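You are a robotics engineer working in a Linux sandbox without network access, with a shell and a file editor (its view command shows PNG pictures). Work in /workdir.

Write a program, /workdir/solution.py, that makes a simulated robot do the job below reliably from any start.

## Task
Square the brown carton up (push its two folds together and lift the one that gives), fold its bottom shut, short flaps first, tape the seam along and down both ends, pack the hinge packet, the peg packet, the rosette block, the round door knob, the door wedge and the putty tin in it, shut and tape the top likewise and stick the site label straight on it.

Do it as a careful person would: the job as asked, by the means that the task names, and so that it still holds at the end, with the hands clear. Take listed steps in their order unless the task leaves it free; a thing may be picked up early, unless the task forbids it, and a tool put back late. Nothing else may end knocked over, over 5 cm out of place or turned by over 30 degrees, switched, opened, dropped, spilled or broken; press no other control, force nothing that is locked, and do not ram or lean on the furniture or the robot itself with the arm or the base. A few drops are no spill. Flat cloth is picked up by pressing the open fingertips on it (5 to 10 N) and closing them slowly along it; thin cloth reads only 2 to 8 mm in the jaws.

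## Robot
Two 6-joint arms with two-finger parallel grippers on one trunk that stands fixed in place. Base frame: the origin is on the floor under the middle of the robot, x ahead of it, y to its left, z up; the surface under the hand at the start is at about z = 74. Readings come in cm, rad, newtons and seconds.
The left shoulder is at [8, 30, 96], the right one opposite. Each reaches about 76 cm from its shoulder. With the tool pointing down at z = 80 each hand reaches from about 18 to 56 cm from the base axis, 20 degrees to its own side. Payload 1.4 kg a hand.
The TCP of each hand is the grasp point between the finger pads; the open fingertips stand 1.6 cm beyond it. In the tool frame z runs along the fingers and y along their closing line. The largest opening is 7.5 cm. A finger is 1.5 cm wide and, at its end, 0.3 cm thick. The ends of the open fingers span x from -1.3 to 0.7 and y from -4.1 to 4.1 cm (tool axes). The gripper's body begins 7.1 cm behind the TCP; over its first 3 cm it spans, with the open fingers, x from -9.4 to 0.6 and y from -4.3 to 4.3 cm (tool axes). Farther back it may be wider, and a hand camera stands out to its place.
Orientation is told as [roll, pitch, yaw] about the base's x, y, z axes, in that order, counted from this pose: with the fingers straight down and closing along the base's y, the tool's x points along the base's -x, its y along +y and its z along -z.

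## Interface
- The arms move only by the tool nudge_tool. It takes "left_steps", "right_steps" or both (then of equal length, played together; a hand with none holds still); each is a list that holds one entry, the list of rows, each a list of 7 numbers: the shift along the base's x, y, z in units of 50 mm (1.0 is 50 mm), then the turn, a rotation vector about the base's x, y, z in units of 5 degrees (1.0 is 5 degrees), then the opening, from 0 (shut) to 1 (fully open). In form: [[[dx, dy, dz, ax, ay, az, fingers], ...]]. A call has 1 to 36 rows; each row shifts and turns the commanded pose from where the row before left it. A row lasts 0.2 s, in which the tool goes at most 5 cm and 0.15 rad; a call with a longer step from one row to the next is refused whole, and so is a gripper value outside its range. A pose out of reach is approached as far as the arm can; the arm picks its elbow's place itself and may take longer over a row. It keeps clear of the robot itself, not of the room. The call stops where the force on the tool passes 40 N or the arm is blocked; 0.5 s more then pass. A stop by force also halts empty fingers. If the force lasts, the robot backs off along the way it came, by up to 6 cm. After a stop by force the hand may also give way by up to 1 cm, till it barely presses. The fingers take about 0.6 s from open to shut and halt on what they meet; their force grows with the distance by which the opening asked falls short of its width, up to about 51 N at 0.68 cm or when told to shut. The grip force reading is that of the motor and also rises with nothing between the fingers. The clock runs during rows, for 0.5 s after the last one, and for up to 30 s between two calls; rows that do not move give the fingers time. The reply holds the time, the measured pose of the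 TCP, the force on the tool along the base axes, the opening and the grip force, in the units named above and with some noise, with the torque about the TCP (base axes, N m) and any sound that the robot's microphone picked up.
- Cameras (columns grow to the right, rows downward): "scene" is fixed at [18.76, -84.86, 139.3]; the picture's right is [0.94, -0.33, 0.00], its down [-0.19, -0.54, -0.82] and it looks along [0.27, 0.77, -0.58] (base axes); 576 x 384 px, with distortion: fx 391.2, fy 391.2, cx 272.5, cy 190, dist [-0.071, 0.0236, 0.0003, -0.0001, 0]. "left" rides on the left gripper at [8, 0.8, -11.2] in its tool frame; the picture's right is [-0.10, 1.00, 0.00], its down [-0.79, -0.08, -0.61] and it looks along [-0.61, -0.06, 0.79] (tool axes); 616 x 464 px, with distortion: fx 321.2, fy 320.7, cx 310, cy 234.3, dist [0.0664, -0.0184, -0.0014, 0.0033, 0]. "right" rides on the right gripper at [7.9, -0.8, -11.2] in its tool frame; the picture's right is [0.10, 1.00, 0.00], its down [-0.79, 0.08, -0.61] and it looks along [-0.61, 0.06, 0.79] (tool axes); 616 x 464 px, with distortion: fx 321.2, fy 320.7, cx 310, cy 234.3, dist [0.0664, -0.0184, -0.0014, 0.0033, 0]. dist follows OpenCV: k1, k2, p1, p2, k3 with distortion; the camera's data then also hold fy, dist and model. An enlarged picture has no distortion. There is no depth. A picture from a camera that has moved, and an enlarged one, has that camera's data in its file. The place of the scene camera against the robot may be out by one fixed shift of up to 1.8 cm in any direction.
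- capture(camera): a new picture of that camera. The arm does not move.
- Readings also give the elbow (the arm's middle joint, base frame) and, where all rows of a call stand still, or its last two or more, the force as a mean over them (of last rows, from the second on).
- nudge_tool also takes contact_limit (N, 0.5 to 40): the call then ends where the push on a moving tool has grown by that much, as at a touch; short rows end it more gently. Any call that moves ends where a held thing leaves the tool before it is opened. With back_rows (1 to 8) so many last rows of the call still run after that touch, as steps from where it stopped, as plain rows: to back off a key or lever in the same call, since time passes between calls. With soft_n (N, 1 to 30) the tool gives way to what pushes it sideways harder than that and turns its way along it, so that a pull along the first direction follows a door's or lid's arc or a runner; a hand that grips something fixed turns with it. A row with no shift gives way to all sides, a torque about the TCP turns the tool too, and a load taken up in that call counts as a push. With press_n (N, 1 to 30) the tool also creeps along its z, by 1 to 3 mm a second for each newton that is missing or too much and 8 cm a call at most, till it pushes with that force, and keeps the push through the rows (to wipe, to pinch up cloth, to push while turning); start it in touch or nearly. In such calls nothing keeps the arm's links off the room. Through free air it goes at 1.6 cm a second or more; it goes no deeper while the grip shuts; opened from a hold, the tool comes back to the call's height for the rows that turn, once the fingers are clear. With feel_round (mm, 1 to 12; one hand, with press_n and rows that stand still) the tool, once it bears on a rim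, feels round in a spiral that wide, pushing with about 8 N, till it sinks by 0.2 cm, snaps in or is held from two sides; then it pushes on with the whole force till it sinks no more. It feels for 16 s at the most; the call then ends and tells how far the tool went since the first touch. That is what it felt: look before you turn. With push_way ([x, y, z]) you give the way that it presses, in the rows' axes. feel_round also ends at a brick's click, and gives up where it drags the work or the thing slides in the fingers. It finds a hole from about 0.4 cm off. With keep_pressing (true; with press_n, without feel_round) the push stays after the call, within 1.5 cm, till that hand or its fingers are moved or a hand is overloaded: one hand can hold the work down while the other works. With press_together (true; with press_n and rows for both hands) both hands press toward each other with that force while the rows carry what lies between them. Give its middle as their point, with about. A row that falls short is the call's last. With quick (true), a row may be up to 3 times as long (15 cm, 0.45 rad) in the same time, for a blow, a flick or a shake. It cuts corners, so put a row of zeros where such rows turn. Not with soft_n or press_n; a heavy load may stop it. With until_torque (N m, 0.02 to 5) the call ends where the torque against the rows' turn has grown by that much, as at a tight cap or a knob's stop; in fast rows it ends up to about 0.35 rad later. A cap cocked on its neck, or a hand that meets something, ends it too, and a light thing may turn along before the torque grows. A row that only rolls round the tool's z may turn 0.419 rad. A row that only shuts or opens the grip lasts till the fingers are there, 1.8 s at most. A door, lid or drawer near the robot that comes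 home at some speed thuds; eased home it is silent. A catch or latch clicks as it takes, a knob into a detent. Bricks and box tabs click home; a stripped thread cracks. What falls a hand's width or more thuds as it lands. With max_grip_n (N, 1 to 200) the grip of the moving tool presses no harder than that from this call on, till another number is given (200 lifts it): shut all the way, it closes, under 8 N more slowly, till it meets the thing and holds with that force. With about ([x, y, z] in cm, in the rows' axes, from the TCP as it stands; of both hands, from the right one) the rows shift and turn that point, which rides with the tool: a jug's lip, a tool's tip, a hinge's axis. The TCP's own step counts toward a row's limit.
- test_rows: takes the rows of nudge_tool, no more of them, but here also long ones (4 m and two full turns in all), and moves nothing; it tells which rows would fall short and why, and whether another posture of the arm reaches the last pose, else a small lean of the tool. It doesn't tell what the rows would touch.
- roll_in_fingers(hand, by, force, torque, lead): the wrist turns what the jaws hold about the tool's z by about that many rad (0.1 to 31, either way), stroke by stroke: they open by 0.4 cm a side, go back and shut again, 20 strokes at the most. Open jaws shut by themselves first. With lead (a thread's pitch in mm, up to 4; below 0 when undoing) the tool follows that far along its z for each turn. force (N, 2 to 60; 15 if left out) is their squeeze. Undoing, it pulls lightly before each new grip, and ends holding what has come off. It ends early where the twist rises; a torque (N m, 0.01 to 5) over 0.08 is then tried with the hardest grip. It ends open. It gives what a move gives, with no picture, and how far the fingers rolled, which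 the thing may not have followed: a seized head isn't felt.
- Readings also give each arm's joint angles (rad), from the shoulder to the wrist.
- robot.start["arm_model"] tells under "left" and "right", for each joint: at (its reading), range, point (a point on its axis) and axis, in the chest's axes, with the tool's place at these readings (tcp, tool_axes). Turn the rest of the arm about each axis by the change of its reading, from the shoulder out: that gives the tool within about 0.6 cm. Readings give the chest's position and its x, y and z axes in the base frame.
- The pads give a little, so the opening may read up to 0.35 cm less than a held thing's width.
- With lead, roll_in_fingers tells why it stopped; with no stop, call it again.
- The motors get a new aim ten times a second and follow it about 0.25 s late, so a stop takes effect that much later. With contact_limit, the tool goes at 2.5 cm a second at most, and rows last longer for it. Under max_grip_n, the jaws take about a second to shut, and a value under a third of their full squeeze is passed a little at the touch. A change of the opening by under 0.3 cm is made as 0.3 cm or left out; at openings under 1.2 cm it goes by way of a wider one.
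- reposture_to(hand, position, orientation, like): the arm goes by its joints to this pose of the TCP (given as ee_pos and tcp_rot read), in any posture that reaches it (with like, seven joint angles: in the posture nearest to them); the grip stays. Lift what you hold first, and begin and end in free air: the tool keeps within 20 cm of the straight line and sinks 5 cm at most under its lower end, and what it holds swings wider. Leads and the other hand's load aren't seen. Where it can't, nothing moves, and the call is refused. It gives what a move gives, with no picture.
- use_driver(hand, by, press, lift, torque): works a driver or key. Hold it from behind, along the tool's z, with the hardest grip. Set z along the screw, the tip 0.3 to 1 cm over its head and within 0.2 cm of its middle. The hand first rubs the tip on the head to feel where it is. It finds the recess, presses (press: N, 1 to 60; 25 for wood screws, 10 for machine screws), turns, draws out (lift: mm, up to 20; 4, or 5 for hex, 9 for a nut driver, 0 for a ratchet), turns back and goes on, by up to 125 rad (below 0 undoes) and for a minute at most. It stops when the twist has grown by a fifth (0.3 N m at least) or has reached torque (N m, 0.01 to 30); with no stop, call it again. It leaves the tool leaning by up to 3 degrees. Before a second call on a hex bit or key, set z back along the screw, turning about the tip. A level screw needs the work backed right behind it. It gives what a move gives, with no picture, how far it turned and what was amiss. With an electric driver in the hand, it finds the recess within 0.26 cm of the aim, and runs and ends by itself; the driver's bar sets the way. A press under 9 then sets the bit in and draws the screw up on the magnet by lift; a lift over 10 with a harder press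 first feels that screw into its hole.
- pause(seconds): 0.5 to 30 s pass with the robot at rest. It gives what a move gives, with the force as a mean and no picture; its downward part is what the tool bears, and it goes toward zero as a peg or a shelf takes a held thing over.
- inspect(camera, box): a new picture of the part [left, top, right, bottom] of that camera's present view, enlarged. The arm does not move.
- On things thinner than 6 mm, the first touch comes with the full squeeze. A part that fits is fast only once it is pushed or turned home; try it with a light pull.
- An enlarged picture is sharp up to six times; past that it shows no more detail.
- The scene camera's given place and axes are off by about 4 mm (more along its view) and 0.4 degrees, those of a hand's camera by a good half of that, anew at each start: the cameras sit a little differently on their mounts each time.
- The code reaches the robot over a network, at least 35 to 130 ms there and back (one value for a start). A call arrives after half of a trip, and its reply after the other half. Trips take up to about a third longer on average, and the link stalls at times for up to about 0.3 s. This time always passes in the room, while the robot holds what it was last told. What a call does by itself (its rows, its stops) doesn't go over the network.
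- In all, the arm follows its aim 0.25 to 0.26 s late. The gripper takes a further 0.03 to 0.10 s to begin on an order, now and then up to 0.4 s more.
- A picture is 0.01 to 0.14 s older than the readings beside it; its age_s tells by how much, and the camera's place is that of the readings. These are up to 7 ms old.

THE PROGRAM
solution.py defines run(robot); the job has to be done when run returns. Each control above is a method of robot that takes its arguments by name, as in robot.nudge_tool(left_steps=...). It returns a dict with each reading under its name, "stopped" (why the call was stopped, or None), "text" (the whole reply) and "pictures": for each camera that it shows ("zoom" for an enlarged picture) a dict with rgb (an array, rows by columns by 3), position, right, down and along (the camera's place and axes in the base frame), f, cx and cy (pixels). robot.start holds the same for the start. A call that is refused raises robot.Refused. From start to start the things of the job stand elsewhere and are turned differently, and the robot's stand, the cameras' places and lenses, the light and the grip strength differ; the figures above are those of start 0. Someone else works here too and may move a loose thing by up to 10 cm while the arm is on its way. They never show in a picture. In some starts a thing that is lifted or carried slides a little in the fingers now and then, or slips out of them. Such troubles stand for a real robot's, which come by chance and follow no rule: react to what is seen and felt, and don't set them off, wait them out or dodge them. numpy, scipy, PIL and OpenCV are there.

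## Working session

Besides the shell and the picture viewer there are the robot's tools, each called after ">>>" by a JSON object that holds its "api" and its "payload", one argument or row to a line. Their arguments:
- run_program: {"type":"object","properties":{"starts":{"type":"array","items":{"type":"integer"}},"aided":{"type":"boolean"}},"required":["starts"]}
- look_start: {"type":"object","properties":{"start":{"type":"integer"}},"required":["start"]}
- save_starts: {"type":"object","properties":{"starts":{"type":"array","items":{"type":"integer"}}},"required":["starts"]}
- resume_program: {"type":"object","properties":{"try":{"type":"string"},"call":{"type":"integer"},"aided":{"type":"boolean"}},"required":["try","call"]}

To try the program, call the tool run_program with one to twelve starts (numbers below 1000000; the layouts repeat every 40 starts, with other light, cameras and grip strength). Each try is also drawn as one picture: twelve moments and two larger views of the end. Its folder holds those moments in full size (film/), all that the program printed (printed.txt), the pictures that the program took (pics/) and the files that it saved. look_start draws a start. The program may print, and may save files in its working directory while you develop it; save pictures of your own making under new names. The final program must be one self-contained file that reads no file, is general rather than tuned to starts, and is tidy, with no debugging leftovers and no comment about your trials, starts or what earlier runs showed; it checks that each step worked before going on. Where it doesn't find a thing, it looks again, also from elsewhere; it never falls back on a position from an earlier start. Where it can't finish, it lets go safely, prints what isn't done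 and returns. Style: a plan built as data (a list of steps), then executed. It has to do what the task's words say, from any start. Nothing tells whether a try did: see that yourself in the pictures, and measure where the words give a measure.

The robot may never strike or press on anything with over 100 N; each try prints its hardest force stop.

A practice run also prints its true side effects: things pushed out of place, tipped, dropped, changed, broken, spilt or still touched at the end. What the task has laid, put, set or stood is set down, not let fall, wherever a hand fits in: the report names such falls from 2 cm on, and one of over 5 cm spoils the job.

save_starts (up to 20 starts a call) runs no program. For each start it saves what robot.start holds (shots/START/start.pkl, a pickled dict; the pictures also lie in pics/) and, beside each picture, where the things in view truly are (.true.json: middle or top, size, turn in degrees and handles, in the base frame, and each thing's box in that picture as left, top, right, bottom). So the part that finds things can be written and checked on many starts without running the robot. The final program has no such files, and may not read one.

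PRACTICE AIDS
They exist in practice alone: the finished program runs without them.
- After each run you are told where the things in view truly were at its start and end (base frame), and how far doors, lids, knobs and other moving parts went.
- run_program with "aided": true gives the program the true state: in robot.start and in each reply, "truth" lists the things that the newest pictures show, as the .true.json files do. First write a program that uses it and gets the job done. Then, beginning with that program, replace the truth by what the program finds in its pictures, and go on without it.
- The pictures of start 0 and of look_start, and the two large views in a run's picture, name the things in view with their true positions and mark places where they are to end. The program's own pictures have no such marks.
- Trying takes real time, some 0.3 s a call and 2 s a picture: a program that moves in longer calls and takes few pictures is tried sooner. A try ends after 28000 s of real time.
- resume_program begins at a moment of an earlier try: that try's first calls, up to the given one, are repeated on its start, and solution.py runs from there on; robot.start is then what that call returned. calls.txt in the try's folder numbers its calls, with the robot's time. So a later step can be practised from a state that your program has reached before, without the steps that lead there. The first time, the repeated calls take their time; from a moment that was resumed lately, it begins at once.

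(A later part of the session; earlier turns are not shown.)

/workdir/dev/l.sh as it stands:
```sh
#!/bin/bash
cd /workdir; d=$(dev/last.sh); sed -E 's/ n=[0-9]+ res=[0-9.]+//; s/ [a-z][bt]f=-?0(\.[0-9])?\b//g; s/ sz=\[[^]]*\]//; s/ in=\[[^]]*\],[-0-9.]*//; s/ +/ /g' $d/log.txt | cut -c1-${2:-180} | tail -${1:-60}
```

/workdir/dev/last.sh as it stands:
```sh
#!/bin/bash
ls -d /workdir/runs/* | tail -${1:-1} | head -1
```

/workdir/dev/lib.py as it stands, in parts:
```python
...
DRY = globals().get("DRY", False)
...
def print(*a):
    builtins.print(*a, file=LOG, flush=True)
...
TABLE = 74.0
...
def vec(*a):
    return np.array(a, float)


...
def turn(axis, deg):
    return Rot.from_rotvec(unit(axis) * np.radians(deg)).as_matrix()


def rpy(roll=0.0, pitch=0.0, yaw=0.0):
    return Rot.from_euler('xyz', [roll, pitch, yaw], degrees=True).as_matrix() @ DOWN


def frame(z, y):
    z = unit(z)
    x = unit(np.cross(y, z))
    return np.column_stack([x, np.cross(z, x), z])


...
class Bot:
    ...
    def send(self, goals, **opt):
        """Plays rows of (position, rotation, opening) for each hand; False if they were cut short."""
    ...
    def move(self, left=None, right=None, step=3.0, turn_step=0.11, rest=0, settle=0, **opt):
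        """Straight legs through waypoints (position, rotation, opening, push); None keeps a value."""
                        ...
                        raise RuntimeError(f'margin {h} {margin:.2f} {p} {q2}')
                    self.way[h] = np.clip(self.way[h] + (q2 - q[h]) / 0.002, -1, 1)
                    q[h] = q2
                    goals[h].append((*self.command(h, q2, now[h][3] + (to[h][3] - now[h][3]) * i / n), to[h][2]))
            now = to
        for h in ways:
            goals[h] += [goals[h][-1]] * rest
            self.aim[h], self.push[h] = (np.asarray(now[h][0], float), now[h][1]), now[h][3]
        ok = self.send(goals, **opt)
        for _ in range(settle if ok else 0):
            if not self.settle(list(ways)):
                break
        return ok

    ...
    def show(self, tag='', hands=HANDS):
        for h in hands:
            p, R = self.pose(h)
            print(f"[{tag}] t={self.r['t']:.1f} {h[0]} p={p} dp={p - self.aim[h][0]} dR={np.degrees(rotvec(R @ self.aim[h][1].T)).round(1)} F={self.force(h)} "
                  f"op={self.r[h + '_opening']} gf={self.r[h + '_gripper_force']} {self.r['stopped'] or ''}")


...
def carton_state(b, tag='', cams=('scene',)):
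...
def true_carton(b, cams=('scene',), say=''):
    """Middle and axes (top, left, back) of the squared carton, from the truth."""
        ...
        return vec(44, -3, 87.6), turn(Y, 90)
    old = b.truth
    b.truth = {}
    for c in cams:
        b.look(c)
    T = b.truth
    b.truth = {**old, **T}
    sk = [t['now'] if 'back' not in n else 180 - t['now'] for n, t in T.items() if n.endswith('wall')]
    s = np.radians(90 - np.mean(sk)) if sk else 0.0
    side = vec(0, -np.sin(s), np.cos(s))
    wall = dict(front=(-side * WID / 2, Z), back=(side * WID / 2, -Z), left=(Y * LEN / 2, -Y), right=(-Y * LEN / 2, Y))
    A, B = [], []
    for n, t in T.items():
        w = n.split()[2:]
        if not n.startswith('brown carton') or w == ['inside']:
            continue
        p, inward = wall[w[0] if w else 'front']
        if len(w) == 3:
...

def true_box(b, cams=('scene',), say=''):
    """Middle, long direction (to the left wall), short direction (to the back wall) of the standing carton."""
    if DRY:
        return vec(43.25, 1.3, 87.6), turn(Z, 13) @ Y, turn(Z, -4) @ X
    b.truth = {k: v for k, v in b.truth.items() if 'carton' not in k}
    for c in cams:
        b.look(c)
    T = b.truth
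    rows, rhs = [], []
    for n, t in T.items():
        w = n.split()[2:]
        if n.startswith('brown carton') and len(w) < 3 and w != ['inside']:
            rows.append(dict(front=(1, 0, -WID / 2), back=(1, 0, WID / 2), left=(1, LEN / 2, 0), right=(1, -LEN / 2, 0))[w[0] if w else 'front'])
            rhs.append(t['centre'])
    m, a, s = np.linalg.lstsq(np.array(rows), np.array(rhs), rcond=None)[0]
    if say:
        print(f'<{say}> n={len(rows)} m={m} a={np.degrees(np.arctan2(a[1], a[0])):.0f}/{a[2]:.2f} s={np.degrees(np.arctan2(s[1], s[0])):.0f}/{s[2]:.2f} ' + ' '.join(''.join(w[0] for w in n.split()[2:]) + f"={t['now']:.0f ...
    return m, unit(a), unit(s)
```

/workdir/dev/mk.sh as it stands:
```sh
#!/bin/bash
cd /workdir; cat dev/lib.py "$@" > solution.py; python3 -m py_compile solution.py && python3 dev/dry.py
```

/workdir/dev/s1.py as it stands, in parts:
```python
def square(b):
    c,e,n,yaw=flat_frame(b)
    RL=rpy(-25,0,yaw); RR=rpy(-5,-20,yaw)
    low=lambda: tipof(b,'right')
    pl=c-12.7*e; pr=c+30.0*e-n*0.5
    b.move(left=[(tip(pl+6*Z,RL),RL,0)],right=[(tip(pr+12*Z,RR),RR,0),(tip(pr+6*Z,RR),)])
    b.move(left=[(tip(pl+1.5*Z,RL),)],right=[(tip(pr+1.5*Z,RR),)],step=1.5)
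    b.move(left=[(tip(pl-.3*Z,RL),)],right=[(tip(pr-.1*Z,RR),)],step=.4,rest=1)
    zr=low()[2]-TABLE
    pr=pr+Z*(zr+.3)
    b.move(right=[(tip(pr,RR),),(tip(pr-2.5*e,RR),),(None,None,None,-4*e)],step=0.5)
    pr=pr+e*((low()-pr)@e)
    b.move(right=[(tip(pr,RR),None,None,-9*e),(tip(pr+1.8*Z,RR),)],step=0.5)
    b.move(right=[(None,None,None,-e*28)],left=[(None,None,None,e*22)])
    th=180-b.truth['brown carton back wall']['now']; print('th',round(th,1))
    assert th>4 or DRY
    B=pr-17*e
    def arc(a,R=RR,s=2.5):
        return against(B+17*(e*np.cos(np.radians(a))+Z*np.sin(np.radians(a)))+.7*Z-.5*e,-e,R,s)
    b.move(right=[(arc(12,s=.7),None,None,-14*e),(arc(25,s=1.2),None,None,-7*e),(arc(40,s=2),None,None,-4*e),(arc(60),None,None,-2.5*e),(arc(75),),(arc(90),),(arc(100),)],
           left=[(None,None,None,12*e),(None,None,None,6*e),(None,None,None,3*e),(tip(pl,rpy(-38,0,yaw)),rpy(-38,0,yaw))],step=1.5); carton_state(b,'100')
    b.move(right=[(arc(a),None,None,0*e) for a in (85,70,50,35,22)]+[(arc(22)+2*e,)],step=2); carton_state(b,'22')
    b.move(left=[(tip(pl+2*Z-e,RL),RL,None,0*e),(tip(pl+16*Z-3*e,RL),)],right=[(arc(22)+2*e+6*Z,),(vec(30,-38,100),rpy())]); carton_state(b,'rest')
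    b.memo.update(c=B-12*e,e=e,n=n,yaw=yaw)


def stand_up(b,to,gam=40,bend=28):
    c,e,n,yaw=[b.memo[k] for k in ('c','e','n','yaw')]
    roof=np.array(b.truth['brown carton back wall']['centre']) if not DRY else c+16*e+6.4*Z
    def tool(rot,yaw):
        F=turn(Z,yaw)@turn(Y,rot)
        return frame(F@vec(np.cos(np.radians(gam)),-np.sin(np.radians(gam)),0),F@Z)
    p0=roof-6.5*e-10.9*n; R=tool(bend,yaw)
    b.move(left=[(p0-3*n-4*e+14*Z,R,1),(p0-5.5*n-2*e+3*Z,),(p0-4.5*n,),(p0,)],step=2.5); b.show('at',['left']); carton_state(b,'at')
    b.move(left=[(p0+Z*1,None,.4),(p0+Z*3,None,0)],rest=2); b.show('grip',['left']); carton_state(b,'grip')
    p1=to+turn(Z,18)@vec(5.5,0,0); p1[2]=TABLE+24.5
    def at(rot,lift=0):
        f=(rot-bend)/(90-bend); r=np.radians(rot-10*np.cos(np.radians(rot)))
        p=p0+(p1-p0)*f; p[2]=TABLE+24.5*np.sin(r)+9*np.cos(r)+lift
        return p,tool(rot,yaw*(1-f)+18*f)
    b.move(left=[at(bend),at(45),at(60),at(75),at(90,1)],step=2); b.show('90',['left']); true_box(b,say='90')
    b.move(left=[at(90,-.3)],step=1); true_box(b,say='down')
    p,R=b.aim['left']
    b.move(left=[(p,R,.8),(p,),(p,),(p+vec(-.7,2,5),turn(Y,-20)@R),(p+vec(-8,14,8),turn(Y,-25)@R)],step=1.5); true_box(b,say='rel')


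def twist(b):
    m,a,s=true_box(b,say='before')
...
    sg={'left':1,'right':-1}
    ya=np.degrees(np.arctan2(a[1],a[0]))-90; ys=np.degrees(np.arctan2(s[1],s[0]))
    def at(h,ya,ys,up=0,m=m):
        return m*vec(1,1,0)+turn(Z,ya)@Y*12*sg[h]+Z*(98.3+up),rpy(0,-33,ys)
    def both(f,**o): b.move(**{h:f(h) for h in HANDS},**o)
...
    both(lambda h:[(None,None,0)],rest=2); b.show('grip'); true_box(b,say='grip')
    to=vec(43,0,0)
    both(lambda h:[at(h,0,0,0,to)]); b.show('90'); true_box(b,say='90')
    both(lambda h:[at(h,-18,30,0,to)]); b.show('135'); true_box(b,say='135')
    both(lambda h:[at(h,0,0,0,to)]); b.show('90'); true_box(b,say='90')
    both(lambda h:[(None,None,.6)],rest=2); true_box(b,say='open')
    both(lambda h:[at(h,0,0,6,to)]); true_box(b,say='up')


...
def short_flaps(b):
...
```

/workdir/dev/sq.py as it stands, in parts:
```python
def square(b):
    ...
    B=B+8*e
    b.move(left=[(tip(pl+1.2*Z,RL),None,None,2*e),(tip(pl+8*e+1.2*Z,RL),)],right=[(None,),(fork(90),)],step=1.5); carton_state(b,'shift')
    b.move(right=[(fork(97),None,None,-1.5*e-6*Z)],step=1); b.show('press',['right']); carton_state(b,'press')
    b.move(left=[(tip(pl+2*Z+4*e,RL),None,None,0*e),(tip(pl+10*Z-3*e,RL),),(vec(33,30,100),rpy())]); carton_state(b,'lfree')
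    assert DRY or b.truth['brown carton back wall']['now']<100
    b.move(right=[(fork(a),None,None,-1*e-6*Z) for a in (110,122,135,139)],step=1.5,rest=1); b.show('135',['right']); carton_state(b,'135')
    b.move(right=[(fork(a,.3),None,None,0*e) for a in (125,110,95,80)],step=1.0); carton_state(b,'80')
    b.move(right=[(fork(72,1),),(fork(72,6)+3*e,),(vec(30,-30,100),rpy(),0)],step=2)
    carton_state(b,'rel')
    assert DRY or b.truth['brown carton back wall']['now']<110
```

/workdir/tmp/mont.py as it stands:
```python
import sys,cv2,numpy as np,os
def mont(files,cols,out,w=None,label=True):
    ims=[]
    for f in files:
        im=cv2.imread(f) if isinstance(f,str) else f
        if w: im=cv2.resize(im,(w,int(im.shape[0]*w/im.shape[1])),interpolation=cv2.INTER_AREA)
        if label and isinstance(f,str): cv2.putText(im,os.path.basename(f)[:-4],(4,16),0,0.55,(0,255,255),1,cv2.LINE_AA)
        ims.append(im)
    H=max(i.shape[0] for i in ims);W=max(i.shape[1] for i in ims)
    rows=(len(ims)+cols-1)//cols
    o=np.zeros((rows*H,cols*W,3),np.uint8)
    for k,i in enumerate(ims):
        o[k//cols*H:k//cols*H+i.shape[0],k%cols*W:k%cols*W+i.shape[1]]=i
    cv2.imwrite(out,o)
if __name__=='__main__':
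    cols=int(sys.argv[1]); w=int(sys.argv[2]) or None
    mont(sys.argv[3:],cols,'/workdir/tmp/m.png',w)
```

>>> {"api": "run_program", "payload": {
  "starts": [0],
  "aided": true
}}

```text
start 0: the program crashed; ended at 25 s after 13 calls; force stops 0; side effects: none; picture: runs/034_start0/film.png
truly, at the start (base frame, cm): brown carton middle [43.5, 4.0, 74.2], turned -90.0 degrees; hinge packet middle [35.1, 28.1, 75.4], turned -179.0 degrees; brown carton inside top [39.0, 4.0, 82.8], turned -90.0 degrees; peg packet middle [32.9, 41.0, 75.7], turned -21.0 degrees; rosette block middle [62.6, 12.4, 75.2], turned -23.0 degrees; round door knob middle [46.6, 30.4, 75.9], turned 103.0 degrees; door wedge middle [59.4, 23.2, 75.5], turned -88.0 degrees; putty tin middle [63.4, 35.5, 75.7], turned -34.0 degrees; site label middle [42.0, -50.0, 81.5], turned -90.0 degrees; brown carton back bottom flap middle [34.1, -13.0, 75.2], turned to 0.0 degrees (shut 90.0, open 0.0); brown carton front bottom flap middle [34.1, 4.0, 74.2], turned to 0.0 degrees (shut 90.0, open 0.0); brown carton left bottom flap middle [34.5, 7.5, 74.9], turned to 0.0 degrees (shut 90.0, open 0.0); brown carton right bottom flap middle [34.5, -16.5, 74.5], turned to -0.0 degrees (shut 90.0, open 0.0); brown carton back wall middle [43.5, -13.0, 75.2], turned to 178.0 degrees (shut 90.0, open 0.0); brown carton left wall middle [43.5, 7.5, 74.9], turned to 2.0 degrees (shut 90.0, open 0.0); brown carton right wall middle [43.5, -16.5, 74.5], turned to 2.0 degrees (shut 90.0, open 0.0)
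truly, at the end (base frame, cm): brown carton middle [44.9, 4.2, 74.2], turned -92.0 degrees; hinge packet middle [35.1, 28.1, 75.4], turned -179.0 degrees; brown carton inside top [40.4, 4.3, 82.8], turned -92.0 degrees; peg packet middle [32.9, 41.0, 75.7], turned -21.0 degrees; rosette block middle [62.8, 12.4, 75.2], turned -21.0 degrees; round door knob middle [46.6, 30.4, 75.9], turned 103.0 degrees; door wedge middle [59.4, 23.2, 75.5], turned -88.0 degrees; putty tin middle [63.4, 35.5, 75.7], turned -34.0 degrees; site label middle [42.0, -50.0, 81.5], turned -90.0 degrees; brown carton left wall middle [45.0, 8.7, 78.5], turned to 28.0 degrees (shut 90.0, open 0.0); brown carton left bottom flap middle [36.0, 9.0, 78.5], turned to 0.0 degrees (shut 90.0, open 0.0); brown carton left top flap middle [54.0, 8.4, 78.5], turned to 0.0 degrees (shut 90.0, open 0.0); brown carton front bottom flap middle [35.5, 4.5, 74.2], turned to 0.0 degrees (shut 90.0, open 0.0); brown carton front top flap middle [54.2, 3.8, 74.2], turned to 0.3 degrees (shut 90.0, open 0.0); label feeder middle [44.6, -50.0, 77.7], turned -90.0 degrees; blue tape gun middle [45.9, -35.3, 76.9], turned 5.0 degrees
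truly, parts that move: brown carton back bottom flap turns from 90 (shut) to 0 (open) degrees: 0 at the start, 0 to 0 on the way, 0 at the end; brown carton front bottom flap turns from 90 (shut) to 0 (open) degrees: 0 at the start, 0 to 0 on the way, 0 at the end; brown carton left bottom flap turns from 90 (shut) to 0 (open) degrees: 0 at the start, 0 to 0 on the way, 0 at the end; brown carton right bottom flap turns from 90 (shut) to 0 (open) degrees: -0 at the start, -0 to -0 on the way, -0 at the end; brown carton back wall turns from 90 (shut) to 0 (open) degrees: 178 at the start, 79.6 to 178 on the way, 79.6 at the end; brown carton left wall turns from 90 (shut) to 0 (open) degrees: 2 at the start, 2 to 100.4 on the way, 28 at the end; brown carton right wall turns from 90 (shut) to 0 (open) degrees: 2 at the start, 2 to 100.4 on the way, 28.3 at the end; brown carton left top flap turns from 90 (shut) to 0 (open) degrees: 0 at the start, 0 to 0 on the way, 0 at the end
Traceback (most recent call last):
  File "solution.py", line 492, in run
    stand_up(b,vec(43,0,0))
    ~~~~~~~~^^^^^^^^^^^^^^^
  File "solution.py", line 432, in stand_up
    roof=np.array(b.truth['brown carton back wall']['centre']) if not DRY else c+16*e+6.4*Z
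                  ~~~~~~~^^^^^^^^^^^^^^^^^^^^^^^^^^
KeyError: 'brown carton back wall'
```

```bash
cd /workdir; python3 - <<'E'
s=open('dev/s1.py').read()
s=s.replace("roof=np.array(b.truth['brown carton back wall']['centre']) if not DRY else c+16*e+6.4*Z","roof=c+17*(e*np.cos(.47)+Z*np.sin(.47))+.5*Z")
s=s.replace("(vec(30,-38,100),rpy())]); carton_state(b,'rest')","(vec(24,-45,100),rpy(0,0,-30))]); carton_state(b,'rest')")
open('dev/s1.py','w').write(s)
E
cat > dev/r.py <<'E'
def run(robot):
    b=Bot(robot)
    if DRY or b.r['t']<1: square(b)
    else:
        b.memo.update(c=vec(44.5,4,74),e=-Y,n=X,yaw=0)
        b.move(right=[(vec(24,-45,100),rpy(0,0,-30))])
    stand_up(b,vec(43,0,0))
    twist(b)
    short_flaps(b)
E
dev/mk.sh dev/s1.py dev/r.py; tail -2 runs/034_start0/calls.txt
```

```text
dry ok, t=74
12 25.2 s nudge_tool
13 25.3 s capture
```

>>> {"api": "resume_program", "payload": {
  "try": "034_start0",
  "call": 13,
  "aided": true
}}

```text
start 0: the program crashed; ended at 44 s after 12 calls; force stops 0; side effects: none; picture: runs/035_start0/film.png
truly, at the start (base frame, cm): brown carton middle [43.5, 4.0, 74.2], turned -90.0 degrees; hinge packet middle [35.1, 28.1, 75.4], turned -179.0 degrees; brown carton inside top [39.0, 4.0, 82.8], turned -90.0 degrees; peg packet middle [32.9, 41.0, 75.7], turned -21.0 degrees; rosette block middle [62.6, 12.4, 75.2], turned -23.0 degrees; round door knob middle [46.6, 30.4, 75.9], turned 103.0 degrees; door wedge middle [59.4, 23.2, 75.5], turned -88.0 degrees; putty tin middle [63.4, 35.5, 75.7], turned -34.0 degrees; site label middle [42.0, -50.0, 81.5], turned -90.0 degrees; brown carton back bottom flap middle [34.1, -13.0, 75.2], turned to 0.0 degrees (shut 90.0, open 0.0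); brown carton front bottom flap middle [34.1, 4.0, 74.2], turned to 0.0 degrees (shut 90.0, open 0.0); brown carton left bottom flap middle [34.5, 7.5, 74.9], turned to 0.0 degrees (shut 90.0, open 0.0); brown carton right bottom flap middle [34.5, -16.5, 74.5], turned to -0.0 degrees (shut 90.0, open 0.0); brown carton back wall middle [43.5, -13.0, 75.2], turned to 178.0 degrees (shut 90.0, open 0.0); brown carton left wall middle [43.5, 7.5, 74.9], turned to 2.0 degrees (shut 90.0, open 0.0); brown carton right wall middle [43.5, -16.5, 74.5], turned to 2.0 degrees (shut 90.0, open 0.0)
truly, at the end (base frame, cm): brown carton middle [45.1, 4.2, 74.2], turned -92.0 degrees; hinge packet middle [35.1, 28.1, 75.4], turned -179.0 degrees; brown carton inside top [40.6, 4.3, 82.8], turned -92.0 degrees; peg packet middle [32.9, 41.0, 75.7], turned -21.0 degrees; round door knob middle [46.6, 30.4, 75.9], turned 103.0 degrees; door wedge middle [59.4, 23.2, 75.5], turned -88.0 degrees; putty tin middle [63.4, 35.5, 75.7], turned -34.0 degrees; site label middle [42.0, -50.0, 81.5], turned -90.0 degrees; brown carton left bottom flap middle [36.2, 8.6, 77.5], turned to 0.0 degrees (shut 90.0, open 0.0); brown carton left wall middle [45.2, 8.3, 77.5], turned to 20.2 degrees (shut 90.0, open 0.0); label feeder middle [44.6, -50.0, 77.7], turned -90.0 degrees; brown carton left top flap middle [54.2, 8.0, 77.5], turned to 0.0 degrees (shut 90.0, open 0.0); brown carton front bottom flap middle [35.7, 4.5, 74.2], turned to 0.0 degrees (shut 90.0, open 0.0); blue tape gun middle [45.9, -35.3, 76.9], turned 5.0 degrees; brown carton front top flap middle [54.4, 3.9, 74.2], turned to 0.3 degrees (shut 90.0, open 0.0); brown carton back bottom flap middle [35.2, -11.5, 80.4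], turned to 0.8 degrees (shut 90.0, open 0.0)
truly, parts that move: brown carton back bottom flap turns from 90 (shut) to 0 (open) degrees: 0 at the start, 0 to 0.8 on the way, 0.8 at the end; brown carton front bottom flap turns from 90 (shut) to 0 (open) degrees: 0 at the start, 0 to 0 on the way, 0 at the end; brown carton left bottom flap turns from 90 (shut) to 0 (open) degrees: 0 at the start, 0 to 0 on the way, 0 at the end; brown carton right bottom flap turns from 90 (shut) to 0 (open) degrees: -0 at the start, -0 to -0 on the way, -0 at the end; brown carton back wall turns from 90 (shut) to 0 (open) degrees: 178 at the start, 79.6 to 178 on the way, 159.8 at the end; brown carton left wall turns from 90 (shut) to 0 (open) degrees: 2 at the start, 2 to 100.4 on the way, 20.2 at the end; brown carton right wall turns from 90 (shut) to 0 (open) degrees: 2 at the start, 2 to 100.4 on the way, 20.2 at the end; brown carton left top flap turns from 90 (shut) to 0 (open) degrees: 0 at the start, 0 to 0 on the way, 0 at the end
Traceback (most recent call last):
  File "solution.py", line 496, in run
    twist(b)
    ~~~~~^^^
  File "solution.py", line 458, in twist
    both(lambda h:[(at(h,ya,ys,6.5)[0]+Y*sg[h]*8,at(h,ya,ys)[1],1),at(h,ya,ys,6),at(h,ya,ys)],step=2.5); b.show('at'); true_box(b,say='at')
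    ~~~~^^^^^^^^^^^^^^^^^^^^^^^^^^^^^^^^^^^^^^^^^^^^^^^^^^^^^^^^^^^^^^^^^^^^^^^^^^^^^^^^^^^^^^^^^^^^^^^
  File "solution.py", line 457, in both
    def both(f,**o): b.move(**{h:f(h) for h in HANDS},**o)
                     ~~~~~~^^^^^^^^^^^^^^^^^^^^^^^^^^^^^^^
  File "solution.py", line 171, in move
    raise RuntimeError(f'margin {h} {margin:.2f} {p} {q2}')
RuntimeError: margin left -0.04 [ 23.04  12.32 105.33] [ 0.56 -0.17  1.71  1.58  0.97 -1.9 ]
```

```bash
cd /workdir; dev/l.sh 9 170; python3 tmp/mont.py 3 576 $(ls runs/035_start0/pics/*scene.png | tail -6| head -3)
```

```text
[at] t=32.7 l p=[28.6 -1.63 88.36] dp=[0. 0. 0.] dR=[0. 0. 0.] F=[ 0. -1. -0.3] op=7.5 gf=0.0 stopped in row 27 (left hand): the arm was blocked (arm near the robot's bod
<at> c=[44.9, 4.2, 74.2] yaw=-92.0 tilt=0 bw=152.0 lw=28.0 rw=28.0
[grip] t=34.6 l p=[33.59 -3.96 84.71] dp=[-0.01 0.7 -0.49] dR=[ 2.1 0.6 -0.4] F=[ 0.3 -1.2 -2.7] op=0.0 gf=35.7 
<grip> c=[45.1, 4.2, 74.2] yaw=-92.0 tilt=0 bw=159.8 lw=20.2 rw=20.2
[90] t=38.5 l p=[48.96 2.19 99.34] dp=[ 0.73 0.49 -0.16] dR=[ 0.5 -1.1 -0.6] F=[-4.6 1.3 -2.1] op=0.0 gf=35.3 
<90> n=3 m=[44.85 -3.8 77.3 ] a=88/0.02 s=-92/0.36 bbf=1 bw=160 lw=20
<down> n=3 m=[44.85 -3.8 77.3 ] a=88/0.02 s=-92/0.36 bbf=1 bw=160 lw=20
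<rel> n=2 m=[0.92 0.11 1.53] a=10/6.33 s=-175/-8.55 lw=20
<before> n=2 m=[0.92 0.11 1.53] a=10/6.33 s=-175/-8.55 lw=20
```

View /workdir/tmp/m.png

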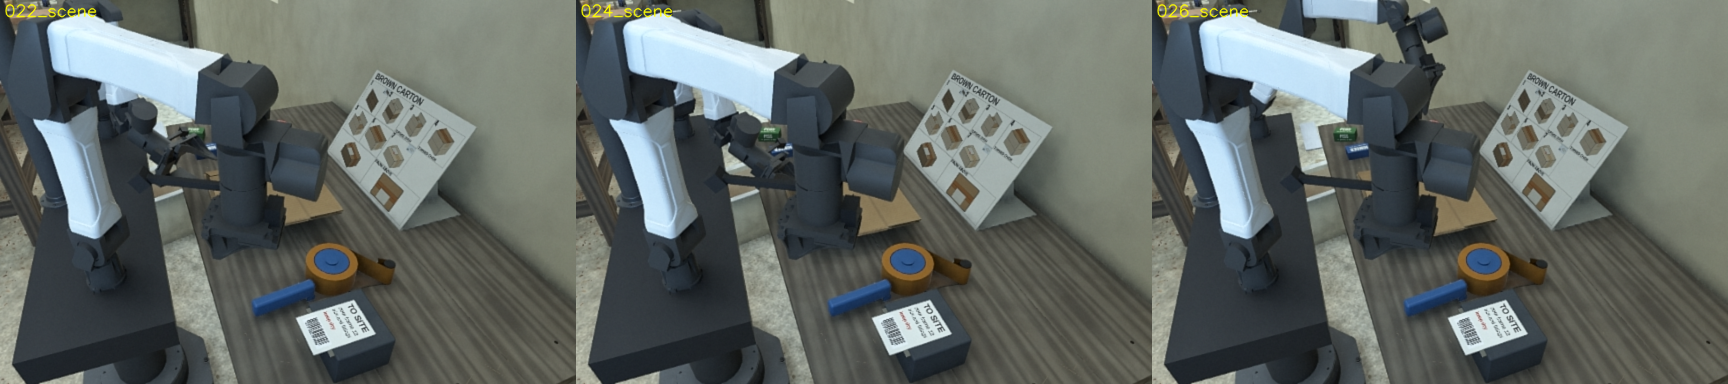

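```bash
cd /workdir
python3 - <<'E'
s=open('dev/lib.py').read()
i=s.index('def true_box')
s=s[:i]+'''def true_box(b, cams=('scene',), say=''):
    """Middle, long direction (to the left wall), short direction (to the back wall) of the carton."""
    if DRY:
        return vec(43.25, 1.3, 87.6), turn(Z, 5) @ Y, turn(Z, -5) @ X
    m, C = true_carton(b, cams)
    sk = np.radians(90 - b.memo['theta'])
    a, s = C[:, 1], C @ vec(0, -np.sin(sk), np.cos(sk))
    if say:
        print(f'<{say}> m={m} a={np.degrees(np.arctan2(a[1], a[0])):.0f}/{a[2]:.2f} s={np.degrees(np.arctan2(s[1], s[0])):.0f}/{s[2]:.2f} th={b.memo["theta"]:.0f} ' + ' '.join(''.join(w[0] for w in n.split()[2:]) + f"={t['now']:.0f}" for n, t in sorted(b.seen.items()) if 'flap' in n))
    return m, a, s
'''
s=s.replace("""    s = np.radians(90 - np.mean(sk)) if sk else 0.0
""","""    b.seen = T
    b.memo['theta'] = np.mean(sk) if sk else b.memo.get('theta', 90.0)
    s = np.radians(90 - b.memo['theta'])
""")
s=s.replace("""        ok = self.send(goals, **opt)
""","""        ok = self.send(goals, **opt)
        assert ok or opt.get('contact_limit'), self.r['stopped']
""")
open('dev/lib.py','w').write(s)
s=open('dev/s1.py').read()
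q=open('dev/sq.py').read().replace("    carton_state(b,'rel')\n    assert DRY or b.truth['brown carton back wall']['now']<110","    true_box(b,say='rel')")
i=s.index('def twist')
s=q+'''

def stand_up(b,to,gam=50,bend=20):
    m,a,s=true_box(b) if not DRY else (vec(44,-5,82.6),Y,Z)
    yaw=np.degrees(np.arctan2(a[1],a[0]))-90
    def tool(rot,yaw):
        F=turn(Z,yaw)@turn(Y,rot)
        return frame(F@vec(np.cos(np.radians(gam)),-np.sin(np.radians(gam)),0),F@Z)
    n=np.cross(a,Z)
    p0=m+s*8.6+4*a-10.9*n; R=tool(bend,yaw)
    b.move(left=[(p0-R[:,2]*7+Z*3,R,0.7),(p0-R[:,2]*5,),(p0,)],step=2.5); b.show('at',['left'])
    b.move(left=[(p0+Z*2.5,None,.45),(p0+Z*4,None,.2),(p0+Z*5.5+n,None,0)],rest=2,step=1); b.show('grip',['left']); true_box(b,say='grip')
    p1=to+vec(8.6,4,0)
    def at(rot,lift=0):
        f=(rot-bend)/(90-bend); r=np.radians(rot)
        p=p0+n+(p1-p0-n)*f; p[2]=TABLE+24.5*np.sin(r)+15.5*np.cos(r)+lift
        return p,tool(rot,yaw*(1-f))
    b.move(left=[at(30),at(45),at(60),at(75),at(86,1)],step=2); b.show('86',['left']); true_box(b,say='86')
    b.move(left=[at(90,-.5)],step=1); true_box(b,say='down')
    p,R=b.aim['left']
    b.move(left=[(p,R,.8)],rest=3); true_box(b,say='open')
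    b.move(left=[(p+vec(-.7,2,5),turn(Y,-20)@R),(p+vec(-10,16,7),turn(Y,-25)@R)],step=1.5); true_box(b,say='rel')


'''+s[i:]
s=s.replace("    if DRY: m,a,s=vec(44,0,87.6),turn(Z,18)@Y,turn(Z,-32)@X\n","").replace("at(h,-18,30,0,to)","at(h,-20,25,0,to)")
open('dev/s1.py','w').write(s)
E
cat > dev/r.py <<'E'
def run(robot):
    b=Bot(robot)
    if b.r['t']<1 and not DRY: square(b)
    stand_up(b,vec(42,0,0))
    twist(b)
    short_flaps(b)
E
dev/mk.sh dev/s1.py dev/r.py
```

```text
dry ok, t=48
```

>>> {"api": "resume_program", "payload": {
  "try": "030_start0",
  "call": 27,
  "aided": true
}}

```text
start 0: the program ran to its end; ended at 101 s after 48 calls; force stops 0; side effects: none; picture: runs/036_start0/film.png
truly, at the start (base frame, cm): brown carton middle [43.5, 4.0, 74.2], turned -90.0 degrees; hinge packet middle [35.1, 28.1, 75.4], turned -179.0 degrees; brown carton inside top [39.0, 4.0, 82.8], turned -90.0 degrees; peg packet middle [32.9, 41.0, 75.7], turned -21.0 degrees; rosette block middle [62.6, 12.4, 75.2], turned -23.0 degrees; round door knob middle [46.6, 30.4, 75.9], turned 103.0 degrees; door wedge middle [59.4, 23.2, 75.5], turned -88.0 degrees; putty tin middle [63.4, 35.5, 75.7], turned -34.0 degrees; site label middle [42.0, -50.0, 81.5], turned -90.0 degrees; brown carton back bottom flap middle [34.1, -13.0, 75.2], turned to 0.0 degrees (shut 90.0, open 0.0); brown carton front bottom flap middle [34.1, 4.0, 74.2], turned to 0.0 degrees (shut 90.0, open 0.0); brown carton left bottom flap middle [34.5, 7.5, 74.9], turned to 0.0 degrees (shut 90.0, open 0.0); brown carton right bottom flap middle [34.5, -16.5, 74.5], turned to -0.0 degrees (shut 90.0, open 0.0); brown carton back wall middle [43.5, -13.0, 75.2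], turned to 178.0 degrees (shut 90.0, open 0.0); brown carton left wall middle [43.5, 7.5, 74.9], turned to 2.0 degrees (shut 90.0, open 0.0); brown carton right wall middle [43.5, -16.5, 74.5], turned to 2.0 degrees (shut 90.0, open 0.0)
truly, at the end (base frame, cm): brown carton middle [34.6, 0.2, 87.6], turned -89.0 degrees; hinge packet middle [35.1, 28.1, 75.4], turned -179.0 degrees; peg packet middle [32.9, 41.0, 75.7], turned -21.0 degrees; rosette block middle [62.7, 12.4, 75.2], turned -22.0 degrees; round door knob middle [46.6, 30.4, 75.9], turned 103.0 degrees; door wedge middle [59.4, 23.2, 75.5], turned -88.0 degrees; site label middle [42.0, -50.0, 81.5], turned -90.0 degrees; brown carton left bottom flap middle [43.0, 8.2, 93.7], turned to 71.6 degrees (shut 90.0, open 0.0); brown carton right bottom flap middle [43.6, -8.0, 93.8], turned to 70.3 degrees (shut 90.0, open 0.0); brown carton left wall middle [43.1, 12.3, 87.6], turned to 88.4 degrees (shut 90.0, open 0.0); brown carton right wall middle [43.5, -12.1, 87.6], turned to 88.4 degrees (shut 90.0, open 0.0); brown carton left top flap middle [43.1, 12.3, 78.7], turned to 0.0 degrees (shut 90.0, open 0.0); brown carton right top flap middle [43.5, -12.1, 78.7], turned to 0.1 degrees (shut 90.0, open 0.0); brown carton front bottom flap middle [34.7, 0.2, 97.0], turned to 1.1 degrees (shut 90.0, open 0.0); brown carton back bottom flap middle [52.0, 0.0, 97.0], turned to -0.5 degrees (shut 90.0, open 0.0); brown carton back wall middle [52.0, 0.0, 87.6], turned to 91.6 degrees (shut 90.0, open 0.0)
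truly, parts that move: brown carton back bottom flap turns from 90 (shut) to 0 (open) degrees: 0 at the start, -6.4 to 1.6 on the way, -0.5 at the end; brown carton front bottom flap turns from 90 (shut) to 0 (open) degrees: 0 at the start, 0 to 1.2 on the way, 1.1 at the end; brown carton left bottom flap turns from 90 (shut) to 0 (open) degrees: 0 at the start, -1.4 to 134.7 on the way, 71.6 at the end; brown carton right bottom flap turns from 90 (shut) to 0 (open) degrees: -0 at the start, -1.7 to 133 on the way, 70.3 at the end; brown carton back wall turns from 90 (shut) to 0 (open) degrees: 178 at the start, 45.9 to 178 on the way, 91.6 at the end; brown carton left wall turns from 90 (shut) to 0 (open) degrees: 2 at the start, 2 to 134.1 on the way, 88.4 at the end; brown carton right wall turns from 90 (shut) to 0 (open) degrees: 2 at the start, 2 to 134.1 on the way, 88.4 at the end; brown carton right top flap turns from 90 (shut) to 0 (open) degrees: -0 at the start, -0 to 0.1 on the way, 0.1 at the end
```

```bash
cd /workdir; dev/l.sh 60 150 | sed -E 's/ dR=\[[^]]*\]//; s/t=[0-9.]+ //'; python3 tmp/mont.py 3 480 $(ls runs/036_start0/pics/*scene.png | tail -12| awk 'NR%2==0')
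```

```text
 !! taken || stopped: None
resumed /workdir/runs/030_start0/state.pkl 44.6 0.56
[at] l p=[33.59 -2.75 90.43] dp=[ 0.09 0.12 -0.45] F=[-0.6 1.4 1.3] op=5.24 gf=0.2 
[grip] l p=[34.64 -3.01 97.12] dp=[ 0.14 -0.07 0.74] F=[-0.3 -0.7 -2.2] op=0.39 gf=9.6 
<grip> m=[43.67 -6.66 84.48] a=87/0.01 s=-67/0.90 th=68 bbf=-6 fbf=1
[86] l p=[ 50.82 3.71 100.32] dp=[ 1.14 0.11 -0.2 ] F=[-3.7 0.8 -3.3] op=0.34 gf=6.3 
<86> m=[43.02 0.65 88.43] a=91/0.03 s=-19/0.06 th=70 bbf=-2 fbf=1
<down> m=[42.74 0.65 87.6 ] a=90/0.00 s=-20/0.00 th=70 bbf=-2 fbf=1
<open> m=[42.74 0.65 87.6 ] a=90/0.00 s=-20/0.00 th=70 bbf=-2 fbf=1
<rel> m=[42.07 3.18 87.6 ] a=95/0.00 s=-14/0.00 th=70 fbf=1 lbf=-1
<before> m=[42.07 3.18 87.6 ] a=95/0.00 s=-14/0.00 th=70 fbf=1 lbf=-1
[at] l p=[40.46 15.2 98.07] dp=[-0.51 0.07 -0.23] F=[1. 0.1 1.5] op=7.46 gf=0.0 
[at] r p=[42.6 -8.95 97.77] dp=[-0.58 -0.19 -0.53] F=[2.3 2.5 0.5] op=7.5 gf=0.0 
<at> m=[42.05 3.11 87.6 ] a=95/-0.00 s=-14/-0.00 th=70 fbf=1 lbf=-1
[grip] l p=[40.97 14.62 98.26] dp=[ 0. -0.51 -0.04] F=[ 0.7 -0.7 0.8] op=0.26 gf=50.8 
[grip] r p=[43.18 -8.21 98.15] dp=[-0. 0.55 -0.15] F=[4.2 3.4 1.3] op=0.27 gf=50.9 
<grip> m=[42.16 3.09 87.68] a=95/-0.00 s=-14/0.01 th=71 fbf=1 rbf=1
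[90] l p=[42.85 11.17 98.13] dp=[-0.15 -0.83 -0.17] F=[-3. 2.8 0. ] op=0.26 gf=51.2 
[90] r p=[ 43.06 -11.88 98.06] dp=[ 0.06 0.12 -0.24] F=[2.7 4.2 1.4] op=0.27 gf=50.9 
<90> m=[42.96 -0.18 87.66] a=89/-0.00 s=-0/-0.00 th=90 fbf=1
[135] l p=[47.01 10.32 98.32] dp=[-0.09 -0.96 0.02] F=[-5.1 2.3 -2.3] op=0.26 gf=50.9 
[135] r p=[ 39.1 -11.06 98.19] dp=[ 0.2 0.22 -0.11] F=[4.9 2.8 0.7] op=0.27 gf=50.6 
<135> m=[43.14 -0.2 87.9 ] a=70/0.01 s=24/0.01 th=134 fbf=1 lbf=1 rbf=-2
[90] l p=[42.9 11.78 98.21] dp=[-0.1 -0.22 -0.09] F=[ 2.8 -3.1 1.3] op=0.26 gf=51.2 
[90] r p=[ 43.07 -11.42 98. ] dp=[ 0.07 0.58 -0.3 ] F=[-2.2 -1.6 -0.4] op=0.27 gf=51.2 
<90> m=[42.95 0.16 87.66] a=90/-0.01 s=1/-0.00 th=91 fbf=1 lbf=1 rbf=-1
<open> m=[42.96 0.02 87.6 ] a=90/-0.00 s=0/-0.00 th=91 fbf=1 lbf=1 rbf=-1
<up> m=[42.96 0.08 87.6 ] a=90/0.00 s=0/-0.00 th=91 fbf=1 lbf=1 rbf=-1
<start> m=[42.96 0.08 87.6 ] a=90/0.00 s=0/-0.00 th=91 fbf=1 lbf=1 rbf=-1
[pre] l p=[42.52 15.52 99.15] dp=[-0.51 0.02 -0.43] F=[4. 0.3 1.2] op=7.5 gf=0.0 
[pre] r p=[ 42.33 -15.62 99.15] dp=[-0.55 -0.27 -0.33] F=[3.3 0.8 1.1] op=7.5 gf=0.0 
<pre> m=[43. 0.67 87.6 ] a=90/0.00 s=-1/0.00 th=89 fbf=1 lbf=-1 rbf=-1
[15] l p=[43.12 12.76 98.82] dp=[ 0.11 0.83 -0.56] F=[4. 2.7 0.5] op=7.5 gf=0.0 
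[15] r p=[ 42.91 -12.58 98.66] dp=[ 0.01 -0.8 -0.64] F=[ 2.3 -2.5 0.6] op=7.5 gf=0.0 
<15> m=[42.9 0.13 87.61] a=91/0.00 s=-0/0.00 th=89 fbf=1 lbf=8 rbf=8
[30] l p=[43.18 12.17 98.09] dp=[ 0.17 1.7 -0.7 ] F=[1.2 5.6 3.6] op=7.5 gf=0.0 
[30] r p=[ 43.05 -11.82 98.16] dp=[ 0.15 -1.5 -0.57] F=[-0.2 -5.6 3. ] op=7.5 gf=0.1 
<30> m=[42.9 0.13 87.61] a=91/0.00 s=-0/0.00 th=89 fbf=1 lbf=14 rbf=16
[60] l p=[43.31 9.99 96.75] dp=[0.32 1.75 0.12] F=[-2. 6. 4.6] op=7.5 gf=0.0 
[60] r p=[43.14 -9.5 96.83] dp=[ 0.22 -1.41 0.26] F=[ 1.3 -5.8 5.9] op=7.5 gf=0.0 
<60> m=[43.2 0.05 87.6 ] a=91/0.00 s=-0/0.00 th=89 fbf=1 lbf=44 rbf=44
[80] l p=[43.7 9.21 95.81] dp=[0.71 1.7 1.12] F=[-0.7 6.8 7.5] op=7.5 gf=0.0 
[80] r p=[43.55 -8.53 95.55] dp=[ 0.63 -1.17 0.91] F=[-0.5 -5.5 6.6] op=7.5 gf=0.0 
<80> m=[43.7 0.06 87.58] a=91/0.00 s=-0/0.00 th=89 fbf=1 lbf=66 rbf=68
[95] l p=[44.11 8.47 94.58] dp=[1.12 1.07 1.42] F=[-1.4 4.7 7. ] op=7.5 gf=0.1 
[95] r p=[43.91 -8.09 94.32] dp=[ 0.99 -0.84 1.21] F=[-0.8 -4.8 5.6] op=7.5 gf=0.0 
<95> m=[44.06 0.08 87.57] a=91/0.00 s=0/-0.00 th=89 fbf=1 lbf=91 rbf=88
[110] l p=[43.69 6.53 92.91] dp=[ 0.7 -1.14 1.21] F=[ 0. -0.2 4.4] op=7.5 gf=0.1 
[110] r p=[43.32 -6.54 92.73] dp=[0.4 0.97 1.08] F=[0.3 0.3 5.4] op=7.5 gf=0.0 
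<110> m=[43.65 0.1 87.56] a=91/0.00 s=-0/0.00 th=89 fbf=1 lbf=107 rbf=105
[125] l p=[43.34 6.99 91.52] dp=[ 0.35 -1.32 1.14] F=[-0.4 -1.5 2.9] op=7.5 gf=0.0 
[125] r p=[43.11 -6.9 91.41] dp=[0.19 1.26 1.09] F=[-0.3 1.3 4. ] op=7.5 gf=0.0 
<125> m=[43.65 0.11 87.56] a=91/0.00 s=-0/0.00 th=89 fbf=1 lbf=121 rbf=119
[140] l p=[43.38 7.87 90.4 ] dp=[ 0.38 -1.47 1.16] F=[-0.2 -0.9 3.7] op=7.5 gf=0.2 
[140] r p=[43.1 -7.79 90.24] dp=[0.19 1.39 1.05] F=[-0.7 2.8 3.6] op=7.5 gf=0.0 
<140> m=[43.6 0.09 87.57] a=91/0.00 s=-0/0.00 th=89 fbf=1 lbf=135 rbf=133
<rel> m=[43.28 0.11 87.62] a=91/-0.00 s=-0/-0.00 th=88 fbf=1 lbf=72 rbf=70
```

View /workdir/tmp/m.png

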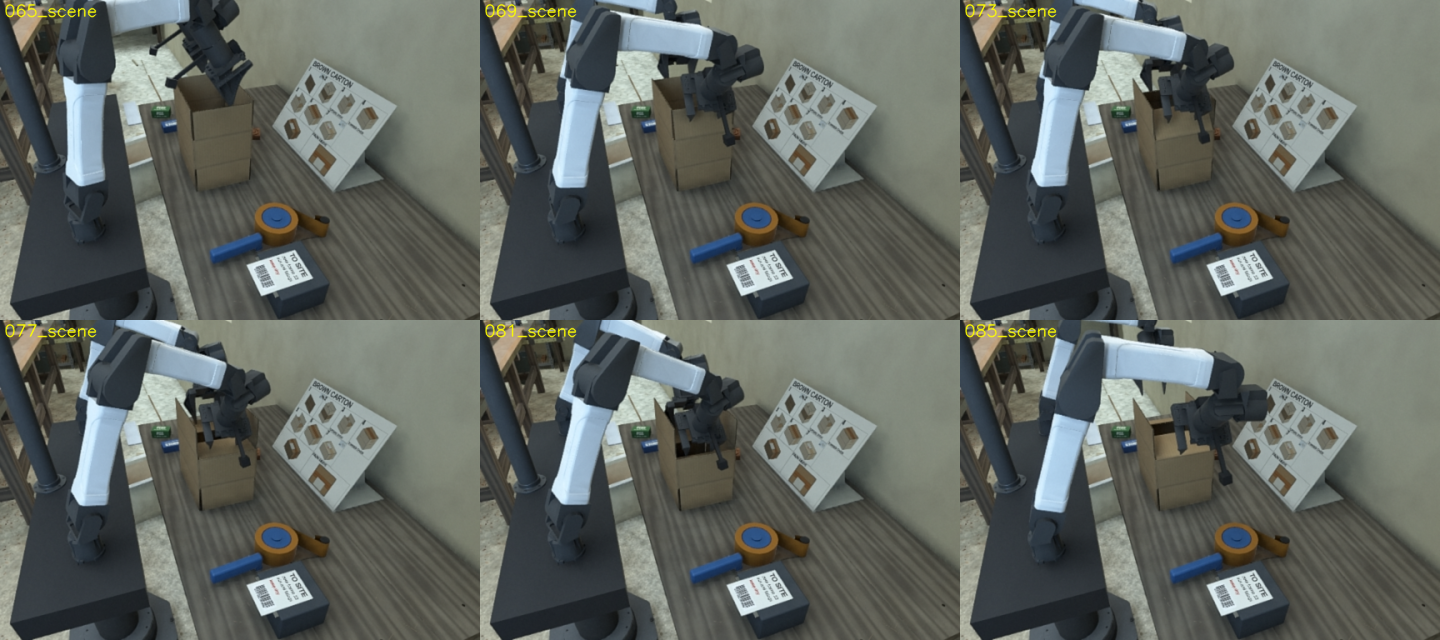

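```bash
cd /workdir
tail -2 runs/036_start0/calls.txt; cat dev/e6.py; ls runs/023_start0/pics | head -30
```

```text
74 100.6 s nudge_tool
75 100.7 s capture
def run(robot):
    b=Bot(robot)
    b.move(right=[(vec(30,-25,100),rpy())]); b.look('right'); b.look('scene')
    g=b.truth.get('blue tape gun')
    G=turn(Z,g['yaw']); o=vec(*g['centre'])
    gp,gR=vec(-6.5,-1.7,0),rpy(0,-35,0)
    p,R=o+G@gp,G@gR
    b.move(right=[(p-R[:,2]*5+4*Z,R,0.7),(p-R[:,2]*4,),(p,)],step=2,settle=2)
    b.move(right=[(None,None,0)],rest=2); b.look('right')
    g=b.truth['blue tape gun']
    G=turn(Z,g['yaw']); o=vec(*g['centre']); p,R=b.pose('right'); gp,gR=G.T@(p-o),G.T@R; print(gp)
    b.load['right']=(5.0,gR.T@(vec(1,0,0)-gp)); b.point['right']=gR.T@(ROLLER-gp)
    b.move(right=[(p+Z*10,)],rest=2)
    T=turn(Z,187)@X
    def at(s,z,phi):
        G=gun_frame(T,phi); return vec(43,7.5,z)+s*T+G@(gp-ROLLER),G@gR
    def roller():
        p,R=b.pose('right'); return p+R@gR.T@(ROLLER-gp)
    def st(tag,pic=True):
        g=b.truth['blue tape gun']
        print(tag,'roller',roller(),'F',b.force('right'),'op',b.r['right_opening'],g['centre'],g['yaw'],g['tilt'],b.truth['brown carton']['centre'])
        if pic: spot(b,'left',roller()+Z*1,70)
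    for s in (-12,-8,-4,0,4,8):
        print(s,[round(float(joints('right',*at(s,76.5,ph))[1]),2) for ph in range(-80,41,20)])
    b.move(right=[(p+Z*16,),at(-8,84,-60)],left=[watch((45,7.5,76),(0.0,-0.75,-0.65),34)])
    b.move(right=[at(-8,80,-60)],settle=2); st('air')
    b.move(right=[at(-8,76.8,-60)],step=1); st('77',0)
    for s,F,ph in ((-8,10,-60),(-5,10,-60),(-1,10,-60),(2,10,-55),(5,10,-55)):
        b.move(right=[(*at(s,76.5,ph),None,-F*Z)],step=.7); st(f's{s} F{F}',s in (-1,5))
    b.move(right=[(*at(5,76.8,-55),None,-0*Z),at(5,81,-55)],step=1); st('up')
    b.look('scene')
000_left.json
000_left.png
000_right.json
000_right.png
000_scene.json
000_scene.png
002_right.json
002_right.png
003_scene.json
003_scene.png
009_right.json
009_right.png
016_left.json
016_left.png
017_zoom.json
017_zoom.png
023_left.json
023_left.png
024_zoom.json
024_zoom.png
028_left.json
028_left.png
029_zoom.json
029_zoom.png
031_left.json
031_left.png
032_zoom.json
032_zoom.png
033_scene.json
033_scene.png
```

```bash
cd /workdir; python3 tmp/mont.py 3 520 runs/023_start0/pics/002_right.png runs/023_start0/pics/017_zoom.png runs/023_start0/pics/024_zoom.png runs/023_start0/pics/029_zoom.png runs/023_start0/pics/032_zoom.png runs/023_start0/pics/033_scene.png
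```

```text
(no output)
```

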